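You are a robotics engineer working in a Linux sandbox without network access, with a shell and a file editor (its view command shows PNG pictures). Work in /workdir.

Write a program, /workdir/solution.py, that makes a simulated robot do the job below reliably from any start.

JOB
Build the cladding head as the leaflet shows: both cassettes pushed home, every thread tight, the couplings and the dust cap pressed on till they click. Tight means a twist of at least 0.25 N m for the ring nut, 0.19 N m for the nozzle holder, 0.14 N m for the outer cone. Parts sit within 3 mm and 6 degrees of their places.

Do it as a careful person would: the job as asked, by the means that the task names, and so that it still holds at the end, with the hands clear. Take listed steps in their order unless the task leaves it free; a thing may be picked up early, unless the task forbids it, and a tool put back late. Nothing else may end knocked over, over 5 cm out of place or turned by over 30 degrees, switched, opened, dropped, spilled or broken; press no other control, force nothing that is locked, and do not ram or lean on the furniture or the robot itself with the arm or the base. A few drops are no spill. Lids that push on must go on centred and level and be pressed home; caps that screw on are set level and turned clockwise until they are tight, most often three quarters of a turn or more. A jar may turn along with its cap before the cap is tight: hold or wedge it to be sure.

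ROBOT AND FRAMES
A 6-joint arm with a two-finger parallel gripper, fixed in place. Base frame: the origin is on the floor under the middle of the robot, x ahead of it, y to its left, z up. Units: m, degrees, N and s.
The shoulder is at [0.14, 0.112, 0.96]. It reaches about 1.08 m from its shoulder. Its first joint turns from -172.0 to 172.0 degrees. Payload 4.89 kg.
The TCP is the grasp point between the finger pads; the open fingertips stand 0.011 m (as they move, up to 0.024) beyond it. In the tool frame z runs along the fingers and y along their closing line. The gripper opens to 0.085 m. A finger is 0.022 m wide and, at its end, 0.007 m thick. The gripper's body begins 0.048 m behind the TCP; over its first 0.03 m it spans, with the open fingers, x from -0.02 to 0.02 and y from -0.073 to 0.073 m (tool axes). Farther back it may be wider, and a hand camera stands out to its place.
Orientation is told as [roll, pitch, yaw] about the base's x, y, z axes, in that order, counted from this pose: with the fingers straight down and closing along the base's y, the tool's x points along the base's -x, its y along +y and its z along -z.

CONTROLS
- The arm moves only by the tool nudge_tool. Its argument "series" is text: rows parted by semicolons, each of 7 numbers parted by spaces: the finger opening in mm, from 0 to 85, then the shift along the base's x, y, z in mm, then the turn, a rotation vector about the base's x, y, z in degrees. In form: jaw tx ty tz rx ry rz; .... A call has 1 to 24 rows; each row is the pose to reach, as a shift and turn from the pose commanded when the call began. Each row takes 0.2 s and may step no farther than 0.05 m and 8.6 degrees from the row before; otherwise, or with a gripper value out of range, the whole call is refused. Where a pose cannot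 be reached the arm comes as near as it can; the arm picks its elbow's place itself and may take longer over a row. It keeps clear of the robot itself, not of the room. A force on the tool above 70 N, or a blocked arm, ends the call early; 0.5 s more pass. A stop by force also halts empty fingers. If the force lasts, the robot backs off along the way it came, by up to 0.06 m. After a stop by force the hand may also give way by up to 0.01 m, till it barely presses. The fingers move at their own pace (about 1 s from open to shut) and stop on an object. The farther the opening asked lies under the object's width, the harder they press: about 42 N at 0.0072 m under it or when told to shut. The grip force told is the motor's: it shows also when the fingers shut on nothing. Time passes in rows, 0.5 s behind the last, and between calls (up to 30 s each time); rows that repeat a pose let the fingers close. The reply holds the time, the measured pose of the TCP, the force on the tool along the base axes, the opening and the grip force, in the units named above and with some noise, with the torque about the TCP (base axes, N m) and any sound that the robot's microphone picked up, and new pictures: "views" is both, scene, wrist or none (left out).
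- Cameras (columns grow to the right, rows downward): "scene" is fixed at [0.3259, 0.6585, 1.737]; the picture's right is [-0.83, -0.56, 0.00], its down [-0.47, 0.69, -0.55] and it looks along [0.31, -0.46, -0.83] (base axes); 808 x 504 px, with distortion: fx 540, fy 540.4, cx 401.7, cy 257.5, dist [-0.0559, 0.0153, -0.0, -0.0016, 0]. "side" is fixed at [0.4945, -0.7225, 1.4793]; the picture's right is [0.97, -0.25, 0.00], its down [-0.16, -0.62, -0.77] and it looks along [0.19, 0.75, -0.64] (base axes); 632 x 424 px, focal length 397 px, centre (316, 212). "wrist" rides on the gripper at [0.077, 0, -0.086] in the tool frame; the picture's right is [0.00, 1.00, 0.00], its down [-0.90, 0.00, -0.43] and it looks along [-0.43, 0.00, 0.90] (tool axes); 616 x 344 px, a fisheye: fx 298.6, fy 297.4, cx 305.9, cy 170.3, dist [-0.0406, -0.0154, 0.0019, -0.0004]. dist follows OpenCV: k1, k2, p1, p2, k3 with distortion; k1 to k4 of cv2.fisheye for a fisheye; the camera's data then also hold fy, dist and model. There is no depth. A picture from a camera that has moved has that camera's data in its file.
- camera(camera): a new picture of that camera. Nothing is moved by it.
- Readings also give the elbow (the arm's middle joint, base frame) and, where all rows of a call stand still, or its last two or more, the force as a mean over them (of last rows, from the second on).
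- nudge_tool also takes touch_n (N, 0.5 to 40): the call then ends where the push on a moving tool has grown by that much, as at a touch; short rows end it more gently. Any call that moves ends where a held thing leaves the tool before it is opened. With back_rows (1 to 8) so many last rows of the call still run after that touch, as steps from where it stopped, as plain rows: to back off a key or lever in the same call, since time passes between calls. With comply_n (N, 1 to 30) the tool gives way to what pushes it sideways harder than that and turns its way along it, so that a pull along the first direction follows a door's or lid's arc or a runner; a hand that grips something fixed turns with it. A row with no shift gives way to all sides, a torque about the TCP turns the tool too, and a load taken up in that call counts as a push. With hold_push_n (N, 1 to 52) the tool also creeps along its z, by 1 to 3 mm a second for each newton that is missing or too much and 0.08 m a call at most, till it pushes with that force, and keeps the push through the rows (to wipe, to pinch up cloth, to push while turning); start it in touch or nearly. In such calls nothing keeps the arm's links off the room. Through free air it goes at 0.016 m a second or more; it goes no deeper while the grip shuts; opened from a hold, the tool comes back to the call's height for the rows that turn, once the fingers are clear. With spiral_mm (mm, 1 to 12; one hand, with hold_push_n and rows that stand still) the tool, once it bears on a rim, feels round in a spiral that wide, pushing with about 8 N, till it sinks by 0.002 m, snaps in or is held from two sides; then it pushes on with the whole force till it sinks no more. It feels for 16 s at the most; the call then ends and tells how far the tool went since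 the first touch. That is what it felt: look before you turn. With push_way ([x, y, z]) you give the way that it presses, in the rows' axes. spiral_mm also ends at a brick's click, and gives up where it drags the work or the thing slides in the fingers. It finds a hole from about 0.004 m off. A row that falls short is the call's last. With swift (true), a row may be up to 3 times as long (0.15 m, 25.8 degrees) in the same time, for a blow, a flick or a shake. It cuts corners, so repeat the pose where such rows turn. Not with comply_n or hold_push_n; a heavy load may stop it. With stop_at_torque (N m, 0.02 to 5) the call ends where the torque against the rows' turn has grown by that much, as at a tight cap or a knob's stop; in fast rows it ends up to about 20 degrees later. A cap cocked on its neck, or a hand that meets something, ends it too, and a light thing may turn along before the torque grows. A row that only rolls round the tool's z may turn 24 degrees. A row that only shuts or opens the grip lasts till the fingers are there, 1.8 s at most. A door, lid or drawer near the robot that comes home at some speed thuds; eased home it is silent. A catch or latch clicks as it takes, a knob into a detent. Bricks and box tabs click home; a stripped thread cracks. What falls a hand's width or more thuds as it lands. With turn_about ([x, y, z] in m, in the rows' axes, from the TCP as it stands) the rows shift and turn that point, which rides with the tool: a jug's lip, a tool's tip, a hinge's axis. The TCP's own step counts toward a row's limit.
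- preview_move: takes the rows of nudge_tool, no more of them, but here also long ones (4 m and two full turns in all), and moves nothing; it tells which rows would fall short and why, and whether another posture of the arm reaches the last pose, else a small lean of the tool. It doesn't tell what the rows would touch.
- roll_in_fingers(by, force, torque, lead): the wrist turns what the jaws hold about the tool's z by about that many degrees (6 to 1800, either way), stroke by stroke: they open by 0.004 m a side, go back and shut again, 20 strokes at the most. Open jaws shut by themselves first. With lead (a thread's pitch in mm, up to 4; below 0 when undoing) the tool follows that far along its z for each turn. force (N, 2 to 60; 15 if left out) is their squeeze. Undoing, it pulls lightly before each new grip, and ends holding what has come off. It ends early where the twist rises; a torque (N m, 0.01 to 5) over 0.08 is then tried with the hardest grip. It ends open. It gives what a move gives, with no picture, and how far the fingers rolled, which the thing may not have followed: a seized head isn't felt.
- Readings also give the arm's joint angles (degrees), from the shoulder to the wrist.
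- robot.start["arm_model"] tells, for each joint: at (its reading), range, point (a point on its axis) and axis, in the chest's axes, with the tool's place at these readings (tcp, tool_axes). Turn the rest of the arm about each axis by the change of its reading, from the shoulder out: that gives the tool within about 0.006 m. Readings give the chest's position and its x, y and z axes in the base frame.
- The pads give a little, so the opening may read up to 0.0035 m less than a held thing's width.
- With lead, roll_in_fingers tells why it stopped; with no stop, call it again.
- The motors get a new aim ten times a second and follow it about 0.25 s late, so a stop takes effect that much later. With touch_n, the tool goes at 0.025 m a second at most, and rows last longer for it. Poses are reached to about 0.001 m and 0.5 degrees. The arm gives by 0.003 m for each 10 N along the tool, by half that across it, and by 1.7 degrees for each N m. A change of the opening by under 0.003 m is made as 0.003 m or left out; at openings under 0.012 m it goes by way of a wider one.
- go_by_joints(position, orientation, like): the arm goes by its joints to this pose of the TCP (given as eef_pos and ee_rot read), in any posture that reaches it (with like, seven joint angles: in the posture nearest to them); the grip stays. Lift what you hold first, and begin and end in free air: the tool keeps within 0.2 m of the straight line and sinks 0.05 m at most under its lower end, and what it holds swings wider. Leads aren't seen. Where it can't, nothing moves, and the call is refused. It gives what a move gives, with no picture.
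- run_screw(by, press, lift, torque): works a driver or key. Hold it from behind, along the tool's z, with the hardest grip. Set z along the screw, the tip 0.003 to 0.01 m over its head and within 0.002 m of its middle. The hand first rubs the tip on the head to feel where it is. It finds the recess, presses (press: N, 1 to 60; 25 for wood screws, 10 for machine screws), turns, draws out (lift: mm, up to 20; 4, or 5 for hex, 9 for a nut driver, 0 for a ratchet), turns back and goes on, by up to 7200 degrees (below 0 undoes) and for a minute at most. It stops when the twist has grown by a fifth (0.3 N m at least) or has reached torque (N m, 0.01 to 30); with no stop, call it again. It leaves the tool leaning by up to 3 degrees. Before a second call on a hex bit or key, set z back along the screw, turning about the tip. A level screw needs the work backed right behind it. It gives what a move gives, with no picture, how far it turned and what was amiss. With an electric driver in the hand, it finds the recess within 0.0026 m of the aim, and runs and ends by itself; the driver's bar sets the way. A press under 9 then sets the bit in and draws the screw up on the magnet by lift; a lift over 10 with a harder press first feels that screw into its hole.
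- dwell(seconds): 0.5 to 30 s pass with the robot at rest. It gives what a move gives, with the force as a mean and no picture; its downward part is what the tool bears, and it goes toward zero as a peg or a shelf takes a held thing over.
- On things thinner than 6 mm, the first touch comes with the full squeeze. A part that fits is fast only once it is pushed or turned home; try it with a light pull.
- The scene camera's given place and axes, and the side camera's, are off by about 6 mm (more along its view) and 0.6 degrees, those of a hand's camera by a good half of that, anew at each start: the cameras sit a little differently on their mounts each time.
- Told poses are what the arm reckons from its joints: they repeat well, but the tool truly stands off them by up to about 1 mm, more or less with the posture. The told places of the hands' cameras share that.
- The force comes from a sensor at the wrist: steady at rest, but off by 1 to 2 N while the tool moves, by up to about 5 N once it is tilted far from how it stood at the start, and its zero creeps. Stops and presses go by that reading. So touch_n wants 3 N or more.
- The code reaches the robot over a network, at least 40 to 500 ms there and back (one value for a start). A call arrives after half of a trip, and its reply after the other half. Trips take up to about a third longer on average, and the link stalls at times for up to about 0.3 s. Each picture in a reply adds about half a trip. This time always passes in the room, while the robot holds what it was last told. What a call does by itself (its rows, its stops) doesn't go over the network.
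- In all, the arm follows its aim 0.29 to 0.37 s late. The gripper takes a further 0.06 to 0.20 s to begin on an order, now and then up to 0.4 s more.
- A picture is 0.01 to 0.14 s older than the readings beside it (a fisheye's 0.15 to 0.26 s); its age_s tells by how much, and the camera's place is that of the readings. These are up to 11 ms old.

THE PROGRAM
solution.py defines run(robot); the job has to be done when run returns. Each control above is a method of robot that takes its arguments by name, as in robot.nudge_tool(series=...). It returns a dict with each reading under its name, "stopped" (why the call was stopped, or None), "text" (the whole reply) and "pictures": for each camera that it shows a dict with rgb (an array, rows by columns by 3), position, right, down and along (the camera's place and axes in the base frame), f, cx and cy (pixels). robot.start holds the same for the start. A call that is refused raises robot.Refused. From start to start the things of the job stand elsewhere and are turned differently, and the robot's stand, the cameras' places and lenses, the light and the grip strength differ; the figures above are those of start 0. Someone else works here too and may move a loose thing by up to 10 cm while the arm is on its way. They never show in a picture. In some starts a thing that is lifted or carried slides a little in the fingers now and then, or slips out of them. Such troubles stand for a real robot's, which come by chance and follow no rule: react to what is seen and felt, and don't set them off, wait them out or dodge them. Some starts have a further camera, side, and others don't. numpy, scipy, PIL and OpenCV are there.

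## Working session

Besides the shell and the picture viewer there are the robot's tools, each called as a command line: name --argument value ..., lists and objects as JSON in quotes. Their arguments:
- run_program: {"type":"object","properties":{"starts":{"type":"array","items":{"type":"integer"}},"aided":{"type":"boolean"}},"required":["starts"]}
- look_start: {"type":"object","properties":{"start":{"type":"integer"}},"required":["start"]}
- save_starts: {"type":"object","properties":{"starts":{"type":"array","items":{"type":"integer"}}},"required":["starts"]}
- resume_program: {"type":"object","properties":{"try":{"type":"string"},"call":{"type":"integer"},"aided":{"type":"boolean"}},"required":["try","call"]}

Start 0 reads:
clock: 0.0
eef_pos: [0.5334, -0.1734, 1.1978]
ee_rot: [0.0, -0.1, 0.0]
wrist_force: [0.0, 0.0, 0.0]
wrist_torque: [0.0, 0.0, 0.0]
finger_gap: 0.0852
finger_force: 0.1
joint angles: [-35.6, -0.4, 0.0, 82.4, 82.1, 90.0, -35.5]
elbow: [0.0621, 0.0069, 1.3848]
chest position: [0.0001, 0.0001, 0.96]
chest axes: [[1.0, 0.0004, 0.0], [-0.0004, 1.0, 0.0], [0.0, 0.0, 1.0]]
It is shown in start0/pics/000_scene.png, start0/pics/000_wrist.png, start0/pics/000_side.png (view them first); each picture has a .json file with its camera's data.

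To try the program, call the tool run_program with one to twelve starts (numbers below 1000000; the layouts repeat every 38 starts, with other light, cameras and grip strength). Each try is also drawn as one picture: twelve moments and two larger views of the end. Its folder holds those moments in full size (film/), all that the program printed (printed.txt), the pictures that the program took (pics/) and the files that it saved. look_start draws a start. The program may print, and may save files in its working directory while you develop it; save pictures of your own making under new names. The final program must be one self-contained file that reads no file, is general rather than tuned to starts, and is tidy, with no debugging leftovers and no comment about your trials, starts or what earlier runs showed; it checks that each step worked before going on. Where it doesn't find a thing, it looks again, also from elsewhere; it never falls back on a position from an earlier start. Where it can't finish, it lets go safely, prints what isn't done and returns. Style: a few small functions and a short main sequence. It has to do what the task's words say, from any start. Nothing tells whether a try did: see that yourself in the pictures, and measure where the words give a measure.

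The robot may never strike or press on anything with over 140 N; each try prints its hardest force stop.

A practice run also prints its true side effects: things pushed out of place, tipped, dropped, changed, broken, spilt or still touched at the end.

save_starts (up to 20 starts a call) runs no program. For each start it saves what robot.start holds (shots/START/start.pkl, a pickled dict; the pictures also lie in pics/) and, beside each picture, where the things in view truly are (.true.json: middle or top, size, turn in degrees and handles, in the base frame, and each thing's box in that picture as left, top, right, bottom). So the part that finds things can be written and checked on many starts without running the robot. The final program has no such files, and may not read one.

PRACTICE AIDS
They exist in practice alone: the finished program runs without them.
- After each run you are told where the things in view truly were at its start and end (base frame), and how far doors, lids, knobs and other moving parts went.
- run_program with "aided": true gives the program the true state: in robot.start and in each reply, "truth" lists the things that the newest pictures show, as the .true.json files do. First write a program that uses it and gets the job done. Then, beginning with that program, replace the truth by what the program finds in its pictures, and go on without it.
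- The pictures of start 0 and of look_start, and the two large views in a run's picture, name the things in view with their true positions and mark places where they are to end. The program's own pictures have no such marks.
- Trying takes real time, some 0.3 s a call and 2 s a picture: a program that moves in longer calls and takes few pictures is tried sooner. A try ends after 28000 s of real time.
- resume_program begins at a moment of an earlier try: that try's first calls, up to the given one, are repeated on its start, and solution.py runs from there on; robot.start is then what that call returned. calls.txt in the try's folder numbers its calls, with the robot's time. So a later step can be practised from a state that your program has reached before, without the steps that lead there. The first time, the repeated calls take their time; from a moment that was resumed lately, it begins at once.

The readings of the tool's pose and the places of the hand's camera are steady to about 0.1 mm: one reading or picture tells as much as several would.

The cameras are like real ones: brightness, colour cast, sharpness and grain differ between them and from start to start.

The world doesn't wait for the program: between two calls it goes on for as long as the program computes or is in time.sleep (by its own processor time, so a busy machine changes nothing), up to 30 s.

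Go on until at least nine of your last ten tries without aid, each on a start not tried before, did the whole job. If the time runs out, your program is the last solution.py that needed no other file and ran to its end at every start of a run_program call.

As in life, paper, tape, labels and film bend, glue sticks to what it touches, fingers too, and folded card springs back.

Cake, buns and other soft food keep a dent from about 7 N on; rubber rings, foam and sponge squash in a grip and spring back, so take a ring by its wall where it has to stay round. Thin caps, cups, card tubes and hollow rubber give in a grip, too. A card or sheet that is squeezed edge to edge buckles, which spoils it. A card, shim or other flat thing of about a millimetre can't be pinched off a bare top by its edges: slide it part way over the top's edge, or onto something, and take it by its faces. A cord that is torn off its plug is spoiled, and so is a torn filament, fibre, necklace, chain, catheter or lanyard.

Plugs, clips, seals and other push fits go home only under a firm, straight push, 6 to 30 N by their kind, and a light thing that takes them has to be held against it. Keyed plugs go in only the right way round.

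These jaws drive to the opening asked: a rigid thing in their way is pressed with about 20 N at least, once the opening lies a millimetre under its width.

```bash
cd /workdir; ls -laR . | head -50; cat start0/pics/*.json; nproc; free -g; python3 -V
```

```text
.:
total 16
drwxr-xr-x  4 agent agent 4096 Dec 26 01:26 .
drwxr-xr-x 22 root  root  4096 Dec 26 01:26 ..
drwxr-xr-x  2 agent agent 4096 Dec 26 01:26 pics
drwxr-xr-x  3 agent agent 4096 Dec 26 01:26 start0

./pics:
total 8
drwxr-xr-x 2 agent agent 4096 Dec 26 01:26 .
drwxr-xr-x 4 agent agent 4096 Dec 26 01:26 ..

./start0:
total 12
drwxr-xr-x 3 agent agent 4096 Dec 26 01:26 .
drwxr-xr-x 4 agent agent 4096 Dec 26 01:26 ..
drwxr-xr-x 2 agent agent 4096 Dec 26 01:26 pics

./start0/pics:
total 1188
drwxr-xr-x 2 agent agent   4096 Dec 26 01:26 .
drwxr-xr-x 3 agent agent   4096 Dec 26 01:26 ..
-rw-r--r-- 1 agent agent    274 Jan  1  1970 000_scene.json
-rw-r--r-- 1 agent agent 515906 Jan  1  1970 000_scene.png
-rw-r--r-- 1 agent agent    197 Jan  1  1970 000_side.json
-rw-r--r-- 1 agent agent 406036 Jan  1  1970 000_side.png
-rw-r--r-- 1 agent agent    276 Jan  1  1970 000_wrist.json
-rw-r--r-- 1 agent agent 269940 Jan  1  1970 000_wrist.png
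{"position": [0.3259, 0.6585, 1.737], "right": [-0.8281, -0.5606, 0.0], "down": [-0.4678, 0.6911, -0.5509], "along": [0.3088, -0.4562, -0.8346], "f": 540.0, "cx": 401.7, "cy": 257.5, "fy": 540.4, "dist": [-0.0559, 0.0153, -0.0, -0.0016, 0], "model": "radial", "age_s": 0.04}{"position": [0.4945, -0.7225, 1.4793], "right": [0.9684, -0.2494, 0.0], "down": [-0.1586, -0.616, -0.7717], "along": [0.1924, 0.7473, -0.636], "f": 397.3, "cx": 316.0, "cy": 212.0, "age_s": 0.028}{"position": [0.4562, -0.1747, 1.2838], "right": [0.0013, 1.0, -0.0008], "down": [0.9008, -0.0009, 0.4341], "along": [0.4341, -0.0013, -0.9008], "f": 298.6, "cx": 305.9, "cy": 170.3, "fy": 297.4, "dist": [-0.0406, -0.0154, 0.0019, -0.0004], "model": "fisheye", "age_s": 0.244}2
               total        used        free      shared  buff/cache   available
Mem:               3           0           3           0           0           3
Swap:              0           0           0
Python 3.13.15
```

View /workdir/start0/pics/000_scene.png

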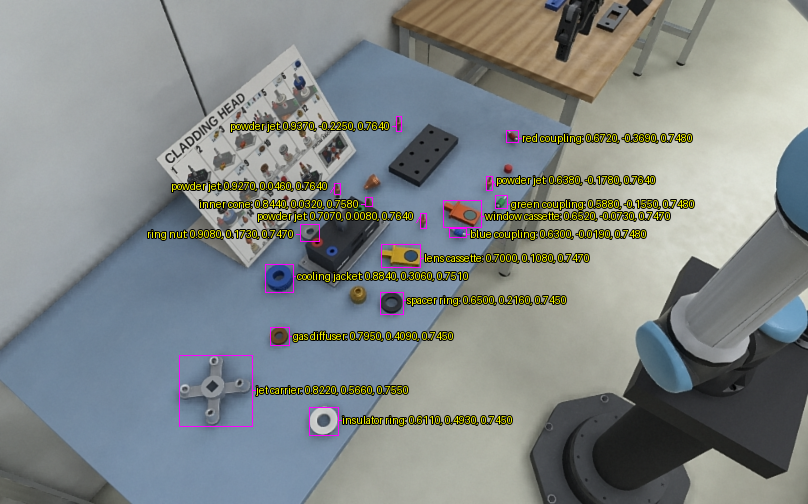

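View /workdir/start0/pics/000_wrist.png

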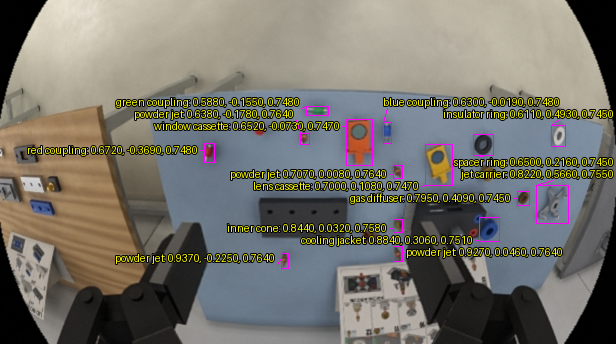

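View /workdir/start0/pics/000_side.png

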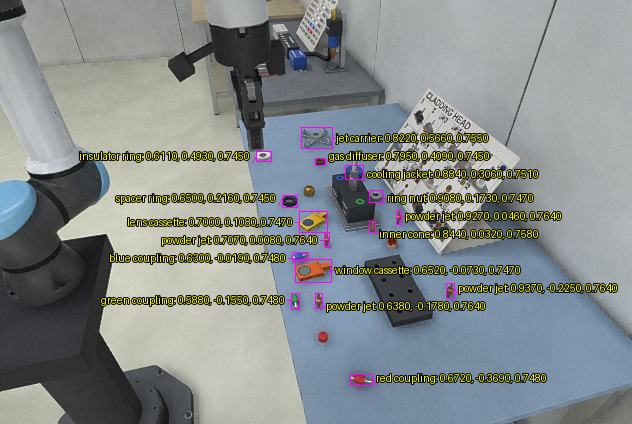

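save_starts --starts '[0,1,2,3,4,5,6,7,8,9,10,11,12,13,14,15,16,17,18,19]'

```text
shots/0: start.pkl, pics/000_scene.true.json, pics/000_wrist.true.json, pics/000_side.true.json
shots/1: start.pkl, pics/000_scene.true.json, pics/000_wrist.true.json, pics/000_side.true.json
shots/2: start.pkl, pics/000_scene.true.json, pics/000_wrist.true.json, pics/000_side.true.json
shots/3: start.pkl, pics/000_scene.true.json, pics/000_wrist.true.json, pics/000_side.true.json
shots/4: start.pkl, pics/000_scene.true.json, pics/000_wrist.true.json, pics/000_side.true.json
shots/5: start.pkl, pics/000_scene.true.json, pics/000_wrist.true.json, pics/000_side.true.json
shots/6: start.pkl, pics/000_scene.true.json, pics/000_wrist.true.json, pics/000_side.true.json
shots/7: start.pkl, pics/000_scene.true.json, pics/000_wrist.true.json, pics/000_side.true.json
shots/8: start.pkl, pics/000_scene.true.json, pics/000_wrist.true.json, pics/000_side.true.json
shots/9: start.pkl, pics/000_scene.true.json, pics/000_wrist.true.json, pics/000_side.true.json
shots/10: start.pkl, pics/000_scene.true.json, pics/000_wrist.true.json, pics/000_side.true.json
shots/11: start.pkl, pics/000_scene.true.json, pics/000_wrist.true.json, pics/000_side.true.json
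shots/12: start.pkl, pics/000_scene.true.json, pics/000_wrist.true.json, pics/000_side.true.json
shots/13: start.pkl, pics/000_scene.true.json, pics/000_wrist.true.json, pics/000_side.true.json
shots/14: start.pkl, pics/000_scene.true.json, pics/000_wrist.true.json, pics/000_side.true.json
shots/15: start.pkl, pics/000_scene.true.json, pics/000_wrist.true.json, pics/000_side.true.json
shots/16: start.pkl, pics/000_scene.true.json, pics/000_wrist.true.json, pics/000_side.true.json
shots/17: start.pkl, pics/000_scene.true.json, pics/000_wrist.true.json, pics/000_side.true.json
shots/18: start.pkl, pics/000_scene.true.json, pics/000_wrist.true.json, pics/000_side.true.json
shots/19: start.pkl, pics/000_scene.true.json, pics/000_wrist.true.json, pics/000_side.true.json
```

save_starts --starts '[20,21,22,23,24,25,26,27,28,29,30,31,32,33,34,35,36,37]'

```text
shots/20: start.pkl, pics/000_scene.true.json, pics/000_wrist.true.json, pics/000_side.true.json
shots/21: start.pkl, pics/000_scene.true.json, pics/000_wrist.true.json, pics/000_side.true.json
shots/22: start.pkl, pics/000_scene.true.json, pics/000_wrist.true.json, pics/000_side.true.json
shots/23: start.pkl, pics/000_scene.true.json, pics/000_wrist.true.json, pics/000_side.true.json
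shots/24: start.pkl, pics/000_scene.true.json, pics/000_wrist.true.json, pics/000_side.true.json
shots/25: start.pkl, pics/000_scene.true.json, pics/000_wrist.true.json, pics/000_side.true.json
shots/26: start.pkl, pics/000_scene.true.json, pics/000_wrist.true.json, pics/000_side.true.json
shots/27: start.pkl, pics/000_scene.true.json, pics/000_wrist.true.json, pics/000_side.true.json
shots/28: start.pkl, pics/000_scene.true.json, pics/000_wrist.true.json, pics/000_side.true.json
shots/29: start.pkl, pics/000_scene.true.json, pics/000_wrist.true.json, pics/000_side.true.json
shots/30: start.pkl, pics/000_scene.true.json, pics/000_wrist.true.json, pics/000_side.true.json
shots/31: start.pkl, pics/000_scene.true.json, pics/000_wrist.true.json, pics/000_side.true.json
shots/32: start.pkl, pics/000_scene.true.json, pics/000_wrist.true.json, pics/000_side.true.json
shots/33: start.pkl, pics/000_scene.true.json, pics/000_wrist.true.json, pics/000_side.true.json
shots/34: start.pkl, pics/000_scene.true.json, pics/000_wrist.true.json, pics/000_side.true.json
shots/35: start.pkl, pics/000_scene.true.json, pics/000_wrist.true.json, pics/000_side.true.json
shots/36: start.pkl, pics/000_scene.true.json, pics/000_wrist.true.json, pics/000_side.true.json
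shots/37: start.pkl, pics/000_scene.true.json, pics/000_wrist.true.json, pics/000_side.true.json
```

```bash
cd /workdir; ls -R shots/0; cat shots/0/pics/000_scene.true.json; echo; python3 -c "
import pickle
d=pickle.load(open('shots/0/start.pkl','rb'))
for k,v in d.items():
    if k=='pictures':
        for c,p in v.items(): print(c,{a:(b if a!='rgb' else b.shape) for a,b in p.items()})
    else: print(k,repr(v))
"; pip list 2>/dev/null
```

```text
shots/0:
pics
start.pkl

shots/0/pics:
000_scene.json
000_scene.png
000_scene.true.json
000_side.json
000_side.png
000_side.true.json
000_wrist.json
000_wrist.png
000_wrist.true.json
{"time_s": 0.0, "things": [{"name": "lens cassette", "centre": [0.7, 0.108, 0.747], "size": [0.05, 0.086, 0.015], "yaw": 117.0, "tilt": 0, "foot_top_z": [0.74, 0.755], "box": [381, 244, 420, 267]}, {"name": "window cassette", "centre": [0.652, -0.073, 0.747], "size": [0.05, 0.086, 0.015], "yaw": 95.0, "tilt": 0, "foot_top_z": [0.74, 0.755], "box": [443, 200, 481, 227]}, {"name": "insulator ring", "centre": [0.611, 0.493, 0.745], "size": [0.052, 0.052, 0.01], "yaw": 137.0, "tilt": 0, "foot_top_z": [0.74, 0.75], "box": [309, 407, 338, 435]}, {"name": "cooling jacket", "centre": [0.884, 0.306, 0.751], "size": [0.056, 0.056, 0.022], "yaw": 43.0, "tilt": 0, "foot_top_z": [0.74, 0.762], "box": [265, 264, 293, 292]}, {"name": "spacer ring", "centre": [0.65, 0.216, 0.745], "size": [0.046, 0.046, 0.01], "yaw": -90.0, "tilt": 0, "foot_top_z": [0.74, 0.75], "box": [380, 292, 403, 314]}, {"name": "jet carrier", "centre": [0.822, 0.566, 0.755], "size": [0.104, 0.104, 0.03], "yaw": 86.0, "tilt": 0, "foot_top_z": [0.74, 0.77], "box": [179, 355, 252, 426]}, {"name": "gas diffuser", "centre": [0.795, 0.409, 0.745], "size": [0.036, 0.036, 0.01], "yaw": -98.0, "tilt":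 0, "foot_top_z": [0.74, 0.75], "box": [270, 327, 289, 345]}, {"name": "inner cone", "centre": [0.844, 0.032, 0.758], "size": [0.016, 0.016, 0.036], "yaw": 54.0, "tilt": 0, "foot_top_z": [0.74, 0.776], "box": [365, 197, 372, 206]}, {"name": "powder jet", "centre": [0.927, 0.046, 0.764], "size": [0.014, 0.014, 0.047], "yaw": -91.0, "tilt": 0, "foot_top_z": [0.74, 0.787], "box": [334, 183, 340, 194]}, {"name": "powder jet", "centre": [0.937, -0.225, 0.764], "size": [0.014, 0.014, 0.047], "yaw": -65.0, "tilt": 0, "foot_top_z": [0.74, 0.787], "box": [396, 116, 401, 131]}, {"name": "powder jet", "centre": [0.707, 0.008, 0.764], "size": [0.014, 0.014, 0.047], "yaw": 55.0, "tilt": 0, "foot_top_z": [0.74, 0.787], "box": [420, 213, 426, 228]}, {"name": "powder jet", "centre": [0.638, -0.178, 0.764], "size": [0.014, 0.014, 0.047], "yaw": -5.0, "tilt": 0, "foot_top_z": [0.74, 0.787], "box": [486, 176, 492, 190]}, {"name": "blue coupling", "centre": [0.63, -0.019, 0.748], "size": [0.016, 0.016, 0.041], "yaw": 6.0, "tilt": 90, "foot_top_z": [0.74, 0.756], "box": [449, 228, 466, 237]}, {"name": "red coupling", "centre": [0.672, -0.369, 0.748], "size": [0.016, 0.016, 0.041], "yaw": -24.0, "tilt": 90, "foot_top_z": [0.74, 0.756], "box": [506, 130, 518, 142]}, {"name": "green coupling", "centre": [0.588, -0.155, 0.748], "size": [0.016, 0.016, 0.041], "yaw": -94.0, "tilt": 90, "foot_top_z": [0.74, 0.756], "box": [495, 195, 507, 208]}, {"name": "ring nut", "centre": [0.908, 0.173, 0.747], "size": [0.042, 0.042, 0.014], "yaw": -82.0, "tilt": 0, "foot_top_z": [0.74, 0.754], "box": [300, 224, 319, 241]}]}
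stopped None
text 'clock: 0.0\neef_pos: [0.5334, -0.1734, 1.1978]\nee_rot: [0.0, -0.1, 0.0]\nwrist_force: [0.0, 0.0, 0.0]\nwrist_torque: [0.0, 0.0, 0.0]\nfinger_gap: 0.0852\nfinger_force: 0.1\njoint angles: [-35.6, -0.4, 0.0, 82.4, 82.1, 90.0, -35.5]\nelbow: [0.0621, 0.0069, 1.3848]\nchest position: [0.0001, 0.0001, 0.96]\nchest axes: [[1.0, 0.0004, 0.0], [-0.0004, 1.0, 0.0], [0.0, 0.0, 1.0]]'
clock 0.0
eef_pos [0.5334, -0.1734, 1.1978]
ee_rot [0.0, -0.1, 0.0]
wrist_force [0.0, 0.0, 0.0]
wrist_torque [0.0, 0.0, 0.0]
finger_gap 0.0852
finger_force 0.1
joint angles [-35.6, -0.4, 0.0, 82.4, 82.1, 90.0, -35.5]
elbow [0.0621, 0.0069, 1.3848]
chest position [0.0001, 0.0001, 0.96]
chest axes [[1.0, 0.0004, 0.0], [-0.0004, 1.0, 0.0], [0.0, 0.0, 1.0]]
scene {'position': array([0.3259, 0.6585, 1.737 ]), 'right': array([-0.8281, -0.5606,  0.    ]), 'down': array([-0.4678,  0.6911, -0.5509]), 'along': array([ 0.3088, -0.4562, -0.8346]), 'f': 540.0, 'cx': 401.7, 'cy': 257.5, 'fy': 540.4, 'dist': array([-0.0559,  0.0153, -0.    , -0.0016,  0.    ]), 'model': 'radial', 'age_s': 0.04, 'rgb': (504, 808, 3)}
wrist {'position': array([ 0.4562, -0.1747,  1.2838]), 'right': array([ 1.3e-03,  1.0e+00, -8.0e-04]), 'down': array([ 9.008e-01, -9.000e-04,  4.341e-01]), 'along': array([ 0.4341, -0.0013, -0.9008]), 'f': 298.6, 'cx': 305.9, 'cy': 170.3, 'fy': 297.4, 'dist': array([-0.0406, -0.0154,  0.0019, -0.0004]), 'model': 'fisheye', 'age_s': 0.244, 'rgb': (344, 616, 3)}
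side {'position': array([ 0.4945, -0.7225,  1.4793]), 'right': array([ 0.9684, -0.2494,  0.    ]), 'down': array([-0.1586, -0.616 , -0.7717]), 'along': array([ 0.1924,  0.7473, -0.636 ]), 'f': 397.3, 'cx': 316.0, 'cy': 212.0, 'age_s': 0.028, 'rgb': (424, 632, 3)}
arm_model {'at': [-35.58, -0.37, 0.0, 82.36, 82.13, 89.96, -35.54], 'range': [[-170.0, 170.0], [-95.0, 112.0], [0.0, 0.0], [2.0, 164.0], [-66.0, 273.0], [-170.0, 170.0], [-175.0, 175.0]], 'point': [[0.06, 0.0, 0.0], [0.1403, 0.1122, 0.0], [0.1403, 0.1122, 0.0], [0.0618, 0.0073, 0.425], [0.3775, -0.2186, 0.4796], [0.4514, -0.1153, 0.4796], [0.533, -0.1736, 0.3798]], 'axis': [[0.0, 0.0, 1.0], [0.5819, 0.8133, 0.0], [0.0, 0.0, 0.0], [0.5819, 0.8133, 0.0], [-0.5819, -0.8133, 0.0], [-0.8133, 0.5819, -0.0024], [0.0024, -0.0008, -1.0]], 'slides': [False, False, False, False, False, False, False], 'tcp': [0.5333, -0.1737, 0.2378], 'tool_axes': [[-1.0, 0.0008, -0.0024], [0.0008, 1.0, -0.0008], [0.0024, -0.0008, -1.0]]}
```

```bash
cd /workdir; python3 -c "
import json,glob,collections
for s in range(38):
    names={}
    for c in ['scene','wrist','side']:
        try: t=json.load(open(f'shots/{s}/pics/000_{c}.true.json'))
        except Exception as e: print(s,c,'none'); continue
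        for th in t['things']: names[(th['name'],tuple(th['centre']))]=th
    print(s,len(names),collections.Counter(n for n,_ in names).most_common() if s<3 else '')
"; python3 -c "
import cv2, scipy, numpy; print(cv2.__version__, scipy.__version__, numpy.__version__)
for m in ['torch','sklearn','matplotlib','skimage','numba','mujoco']:
    try: __import__(m); print(m,'ok')
    except Exception as e: print(m,'no')
"; which gcc g++ cc
python3 -c "
import cv2
a=cv2.imread('shots/0/pics/000_scene.png')[30:450,140:560]
cv2.imwrite('/tmp/a.png',cv2.resize(a,None,fx=3,fy=3,interpolation=cv2.INTER_CUBIC))
"
```

```text
0 16 [('powder jet', 4), ('lens cassette', 1), ('window cassette', 1), ('insulator ring', 1), ('cooling jacket', 1), ('spacer ring', 1), ('jet carrier', 1), ('gas diffuser', 1), ('inner cone', 1), ('blue coupling', 1), ('red coupling', 1), ('green coupling', 1), ('ring nut', 1)]
1 16 [('powder jet', 4), ('lens cassette', 1), ('window cassette', 1), ('insulator ring', 1), ('cooling jacket', 1), ('spacer ring', 1), ('jet carrier', 1), ('gas diffuser', 1), ('inner cone', 1), ('blue coupling', 1), ('red coupling', 1), ('green coupling', 1), ('ring nut', 1)]
2 16 [('powder jet', 4), ('lens cassette', 1), ('window cassette', 1), ('insulator ring', 1), ('cooling jacket', 1), ('spacer ring', 1), ('jet carrier', 1), ('gas diffuser', 1), ('inner cone', 1), ('blue coupling', 1), ('red coupling', 1), ('green coupling', 1), ('ring nut', 1)]
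3 16 
4 16 
5 16 
6 16 
7 16 
8 16 
9 16 
10 16 
11 16 
12 16 
13 16 
14 16 
15 16 
16 16 
17 16 
18 16 
19 16 
20 16 
21 16 
22 16 
23 16 
24 16 
25 16 
26 16 
27 16 
28 16 
29 16 
30 16 
31 16 
32 16 
33 16 
34 16 
35 16 
36 16 
37 16 
4.12.0 1.16.1 2.3.5
torch no
sklearn no
matplotlib no
skimage no
numba no
mujoco okwhich: no gcc in (/usr/local/sbin:/usr/local/bin:/usr/sbin:/usr/bin:/sbin:/bin)
which: no g++ in (/usr/local/sbin:/usr/local/bin:/usr/sbin:/usr/bin:/sbin:/bin)
which: no cc in (/usr/local/sbin:/usr/local/bin:/usr/sbin:/usr/bin:/sbin:/bin)
```

View /tmp/a.png

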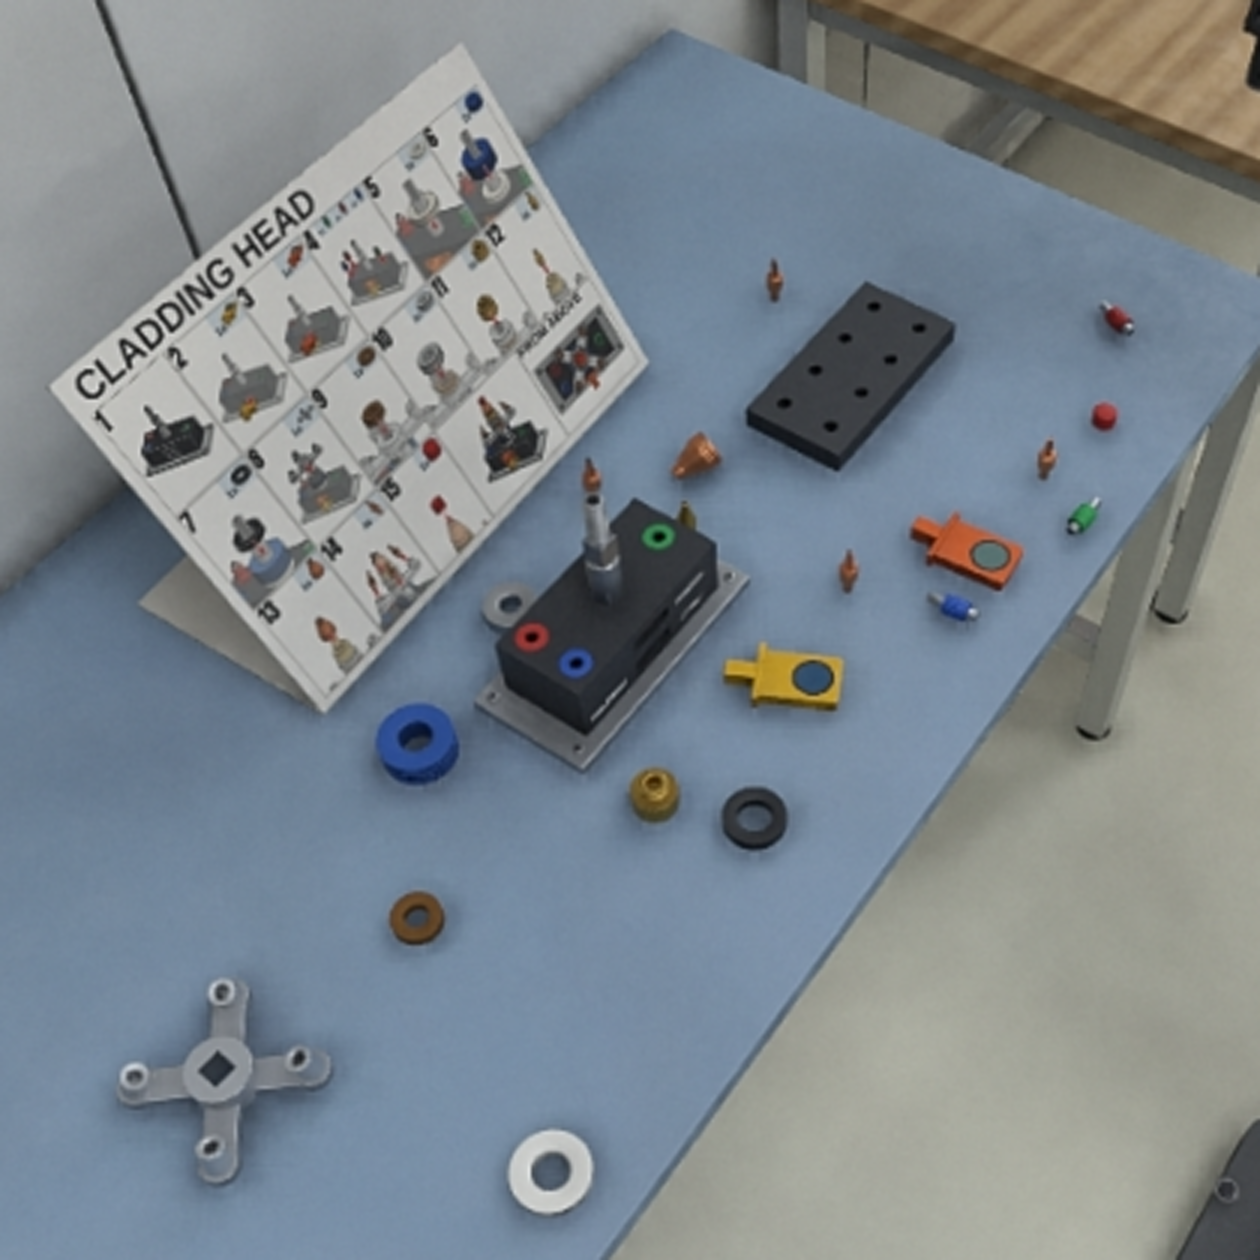

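```bash
cd /workdir; mkdir -p v; python3 -c "
import cv2,numpy as np
for k in range(0,38,6):
    ims=[]
    for s in range(k,k+6):
        s=min(s,37)
        a=cv2.imread(f'shots/{s}/pics/000_scene.png'); print(s,a.shape)
        a=cv2.resize(a,(808,504))
        cv2.putText(a,str(s),(10,30),0,1,(0,0,255),2)
        ims.append(a)
    cv2.imwrite(f'v/m{k}.png',np.vstack([np.hstack(ims[i:i+2]) for i in (0,2,4)]))
" | awk '{printf "%s ", $0}'
```

```text
0 (504, 808, 3) 1 (504, 808, 3) 2 (504, 808, 3) 3 (504, 808, 3) 4 (504, 808, 3) 5 (504, 808, 3) 6 (504, 808, 3) 7 (504, 808, 3) 8 (504, 808, 3) 9 (504, 808, 3) 10 (504, 808, 3) 11 (504, 808, 3) 12 (504, 808, 3) 13 (504, 808, 3) 14 (504, 808, 3) 15 (504, 808, 3) 16 (504, 808, 3) 17 (504, 808, 3) 18 (504, 808, 3) 19 (504, 808, 3) 20 (504, 808, 3) 21 (504, 808, 3) 22 (504, 808, 3) 23 (504, 808, 3) 24 (504, 808, 3) 25 (504, 808, 3) 26 (504, 808, 3) 27 (504, 808, 3) 28 (504, 808, 3) 29 (504, 808, 3) 30 (504, 808, 3) 31 (504, 808, 3) 32 (504, 808, 3) 33 (504, 808, 3) 34 (504, 808, 3) 35 (504, 808, 3) 36 (504, 808, 3) 37 (504, 808, 3) 37 (504, 808, 3) 37 (504, 808, 3) 37 (504, 808, 3) 37 (504, 808, 3) 
```

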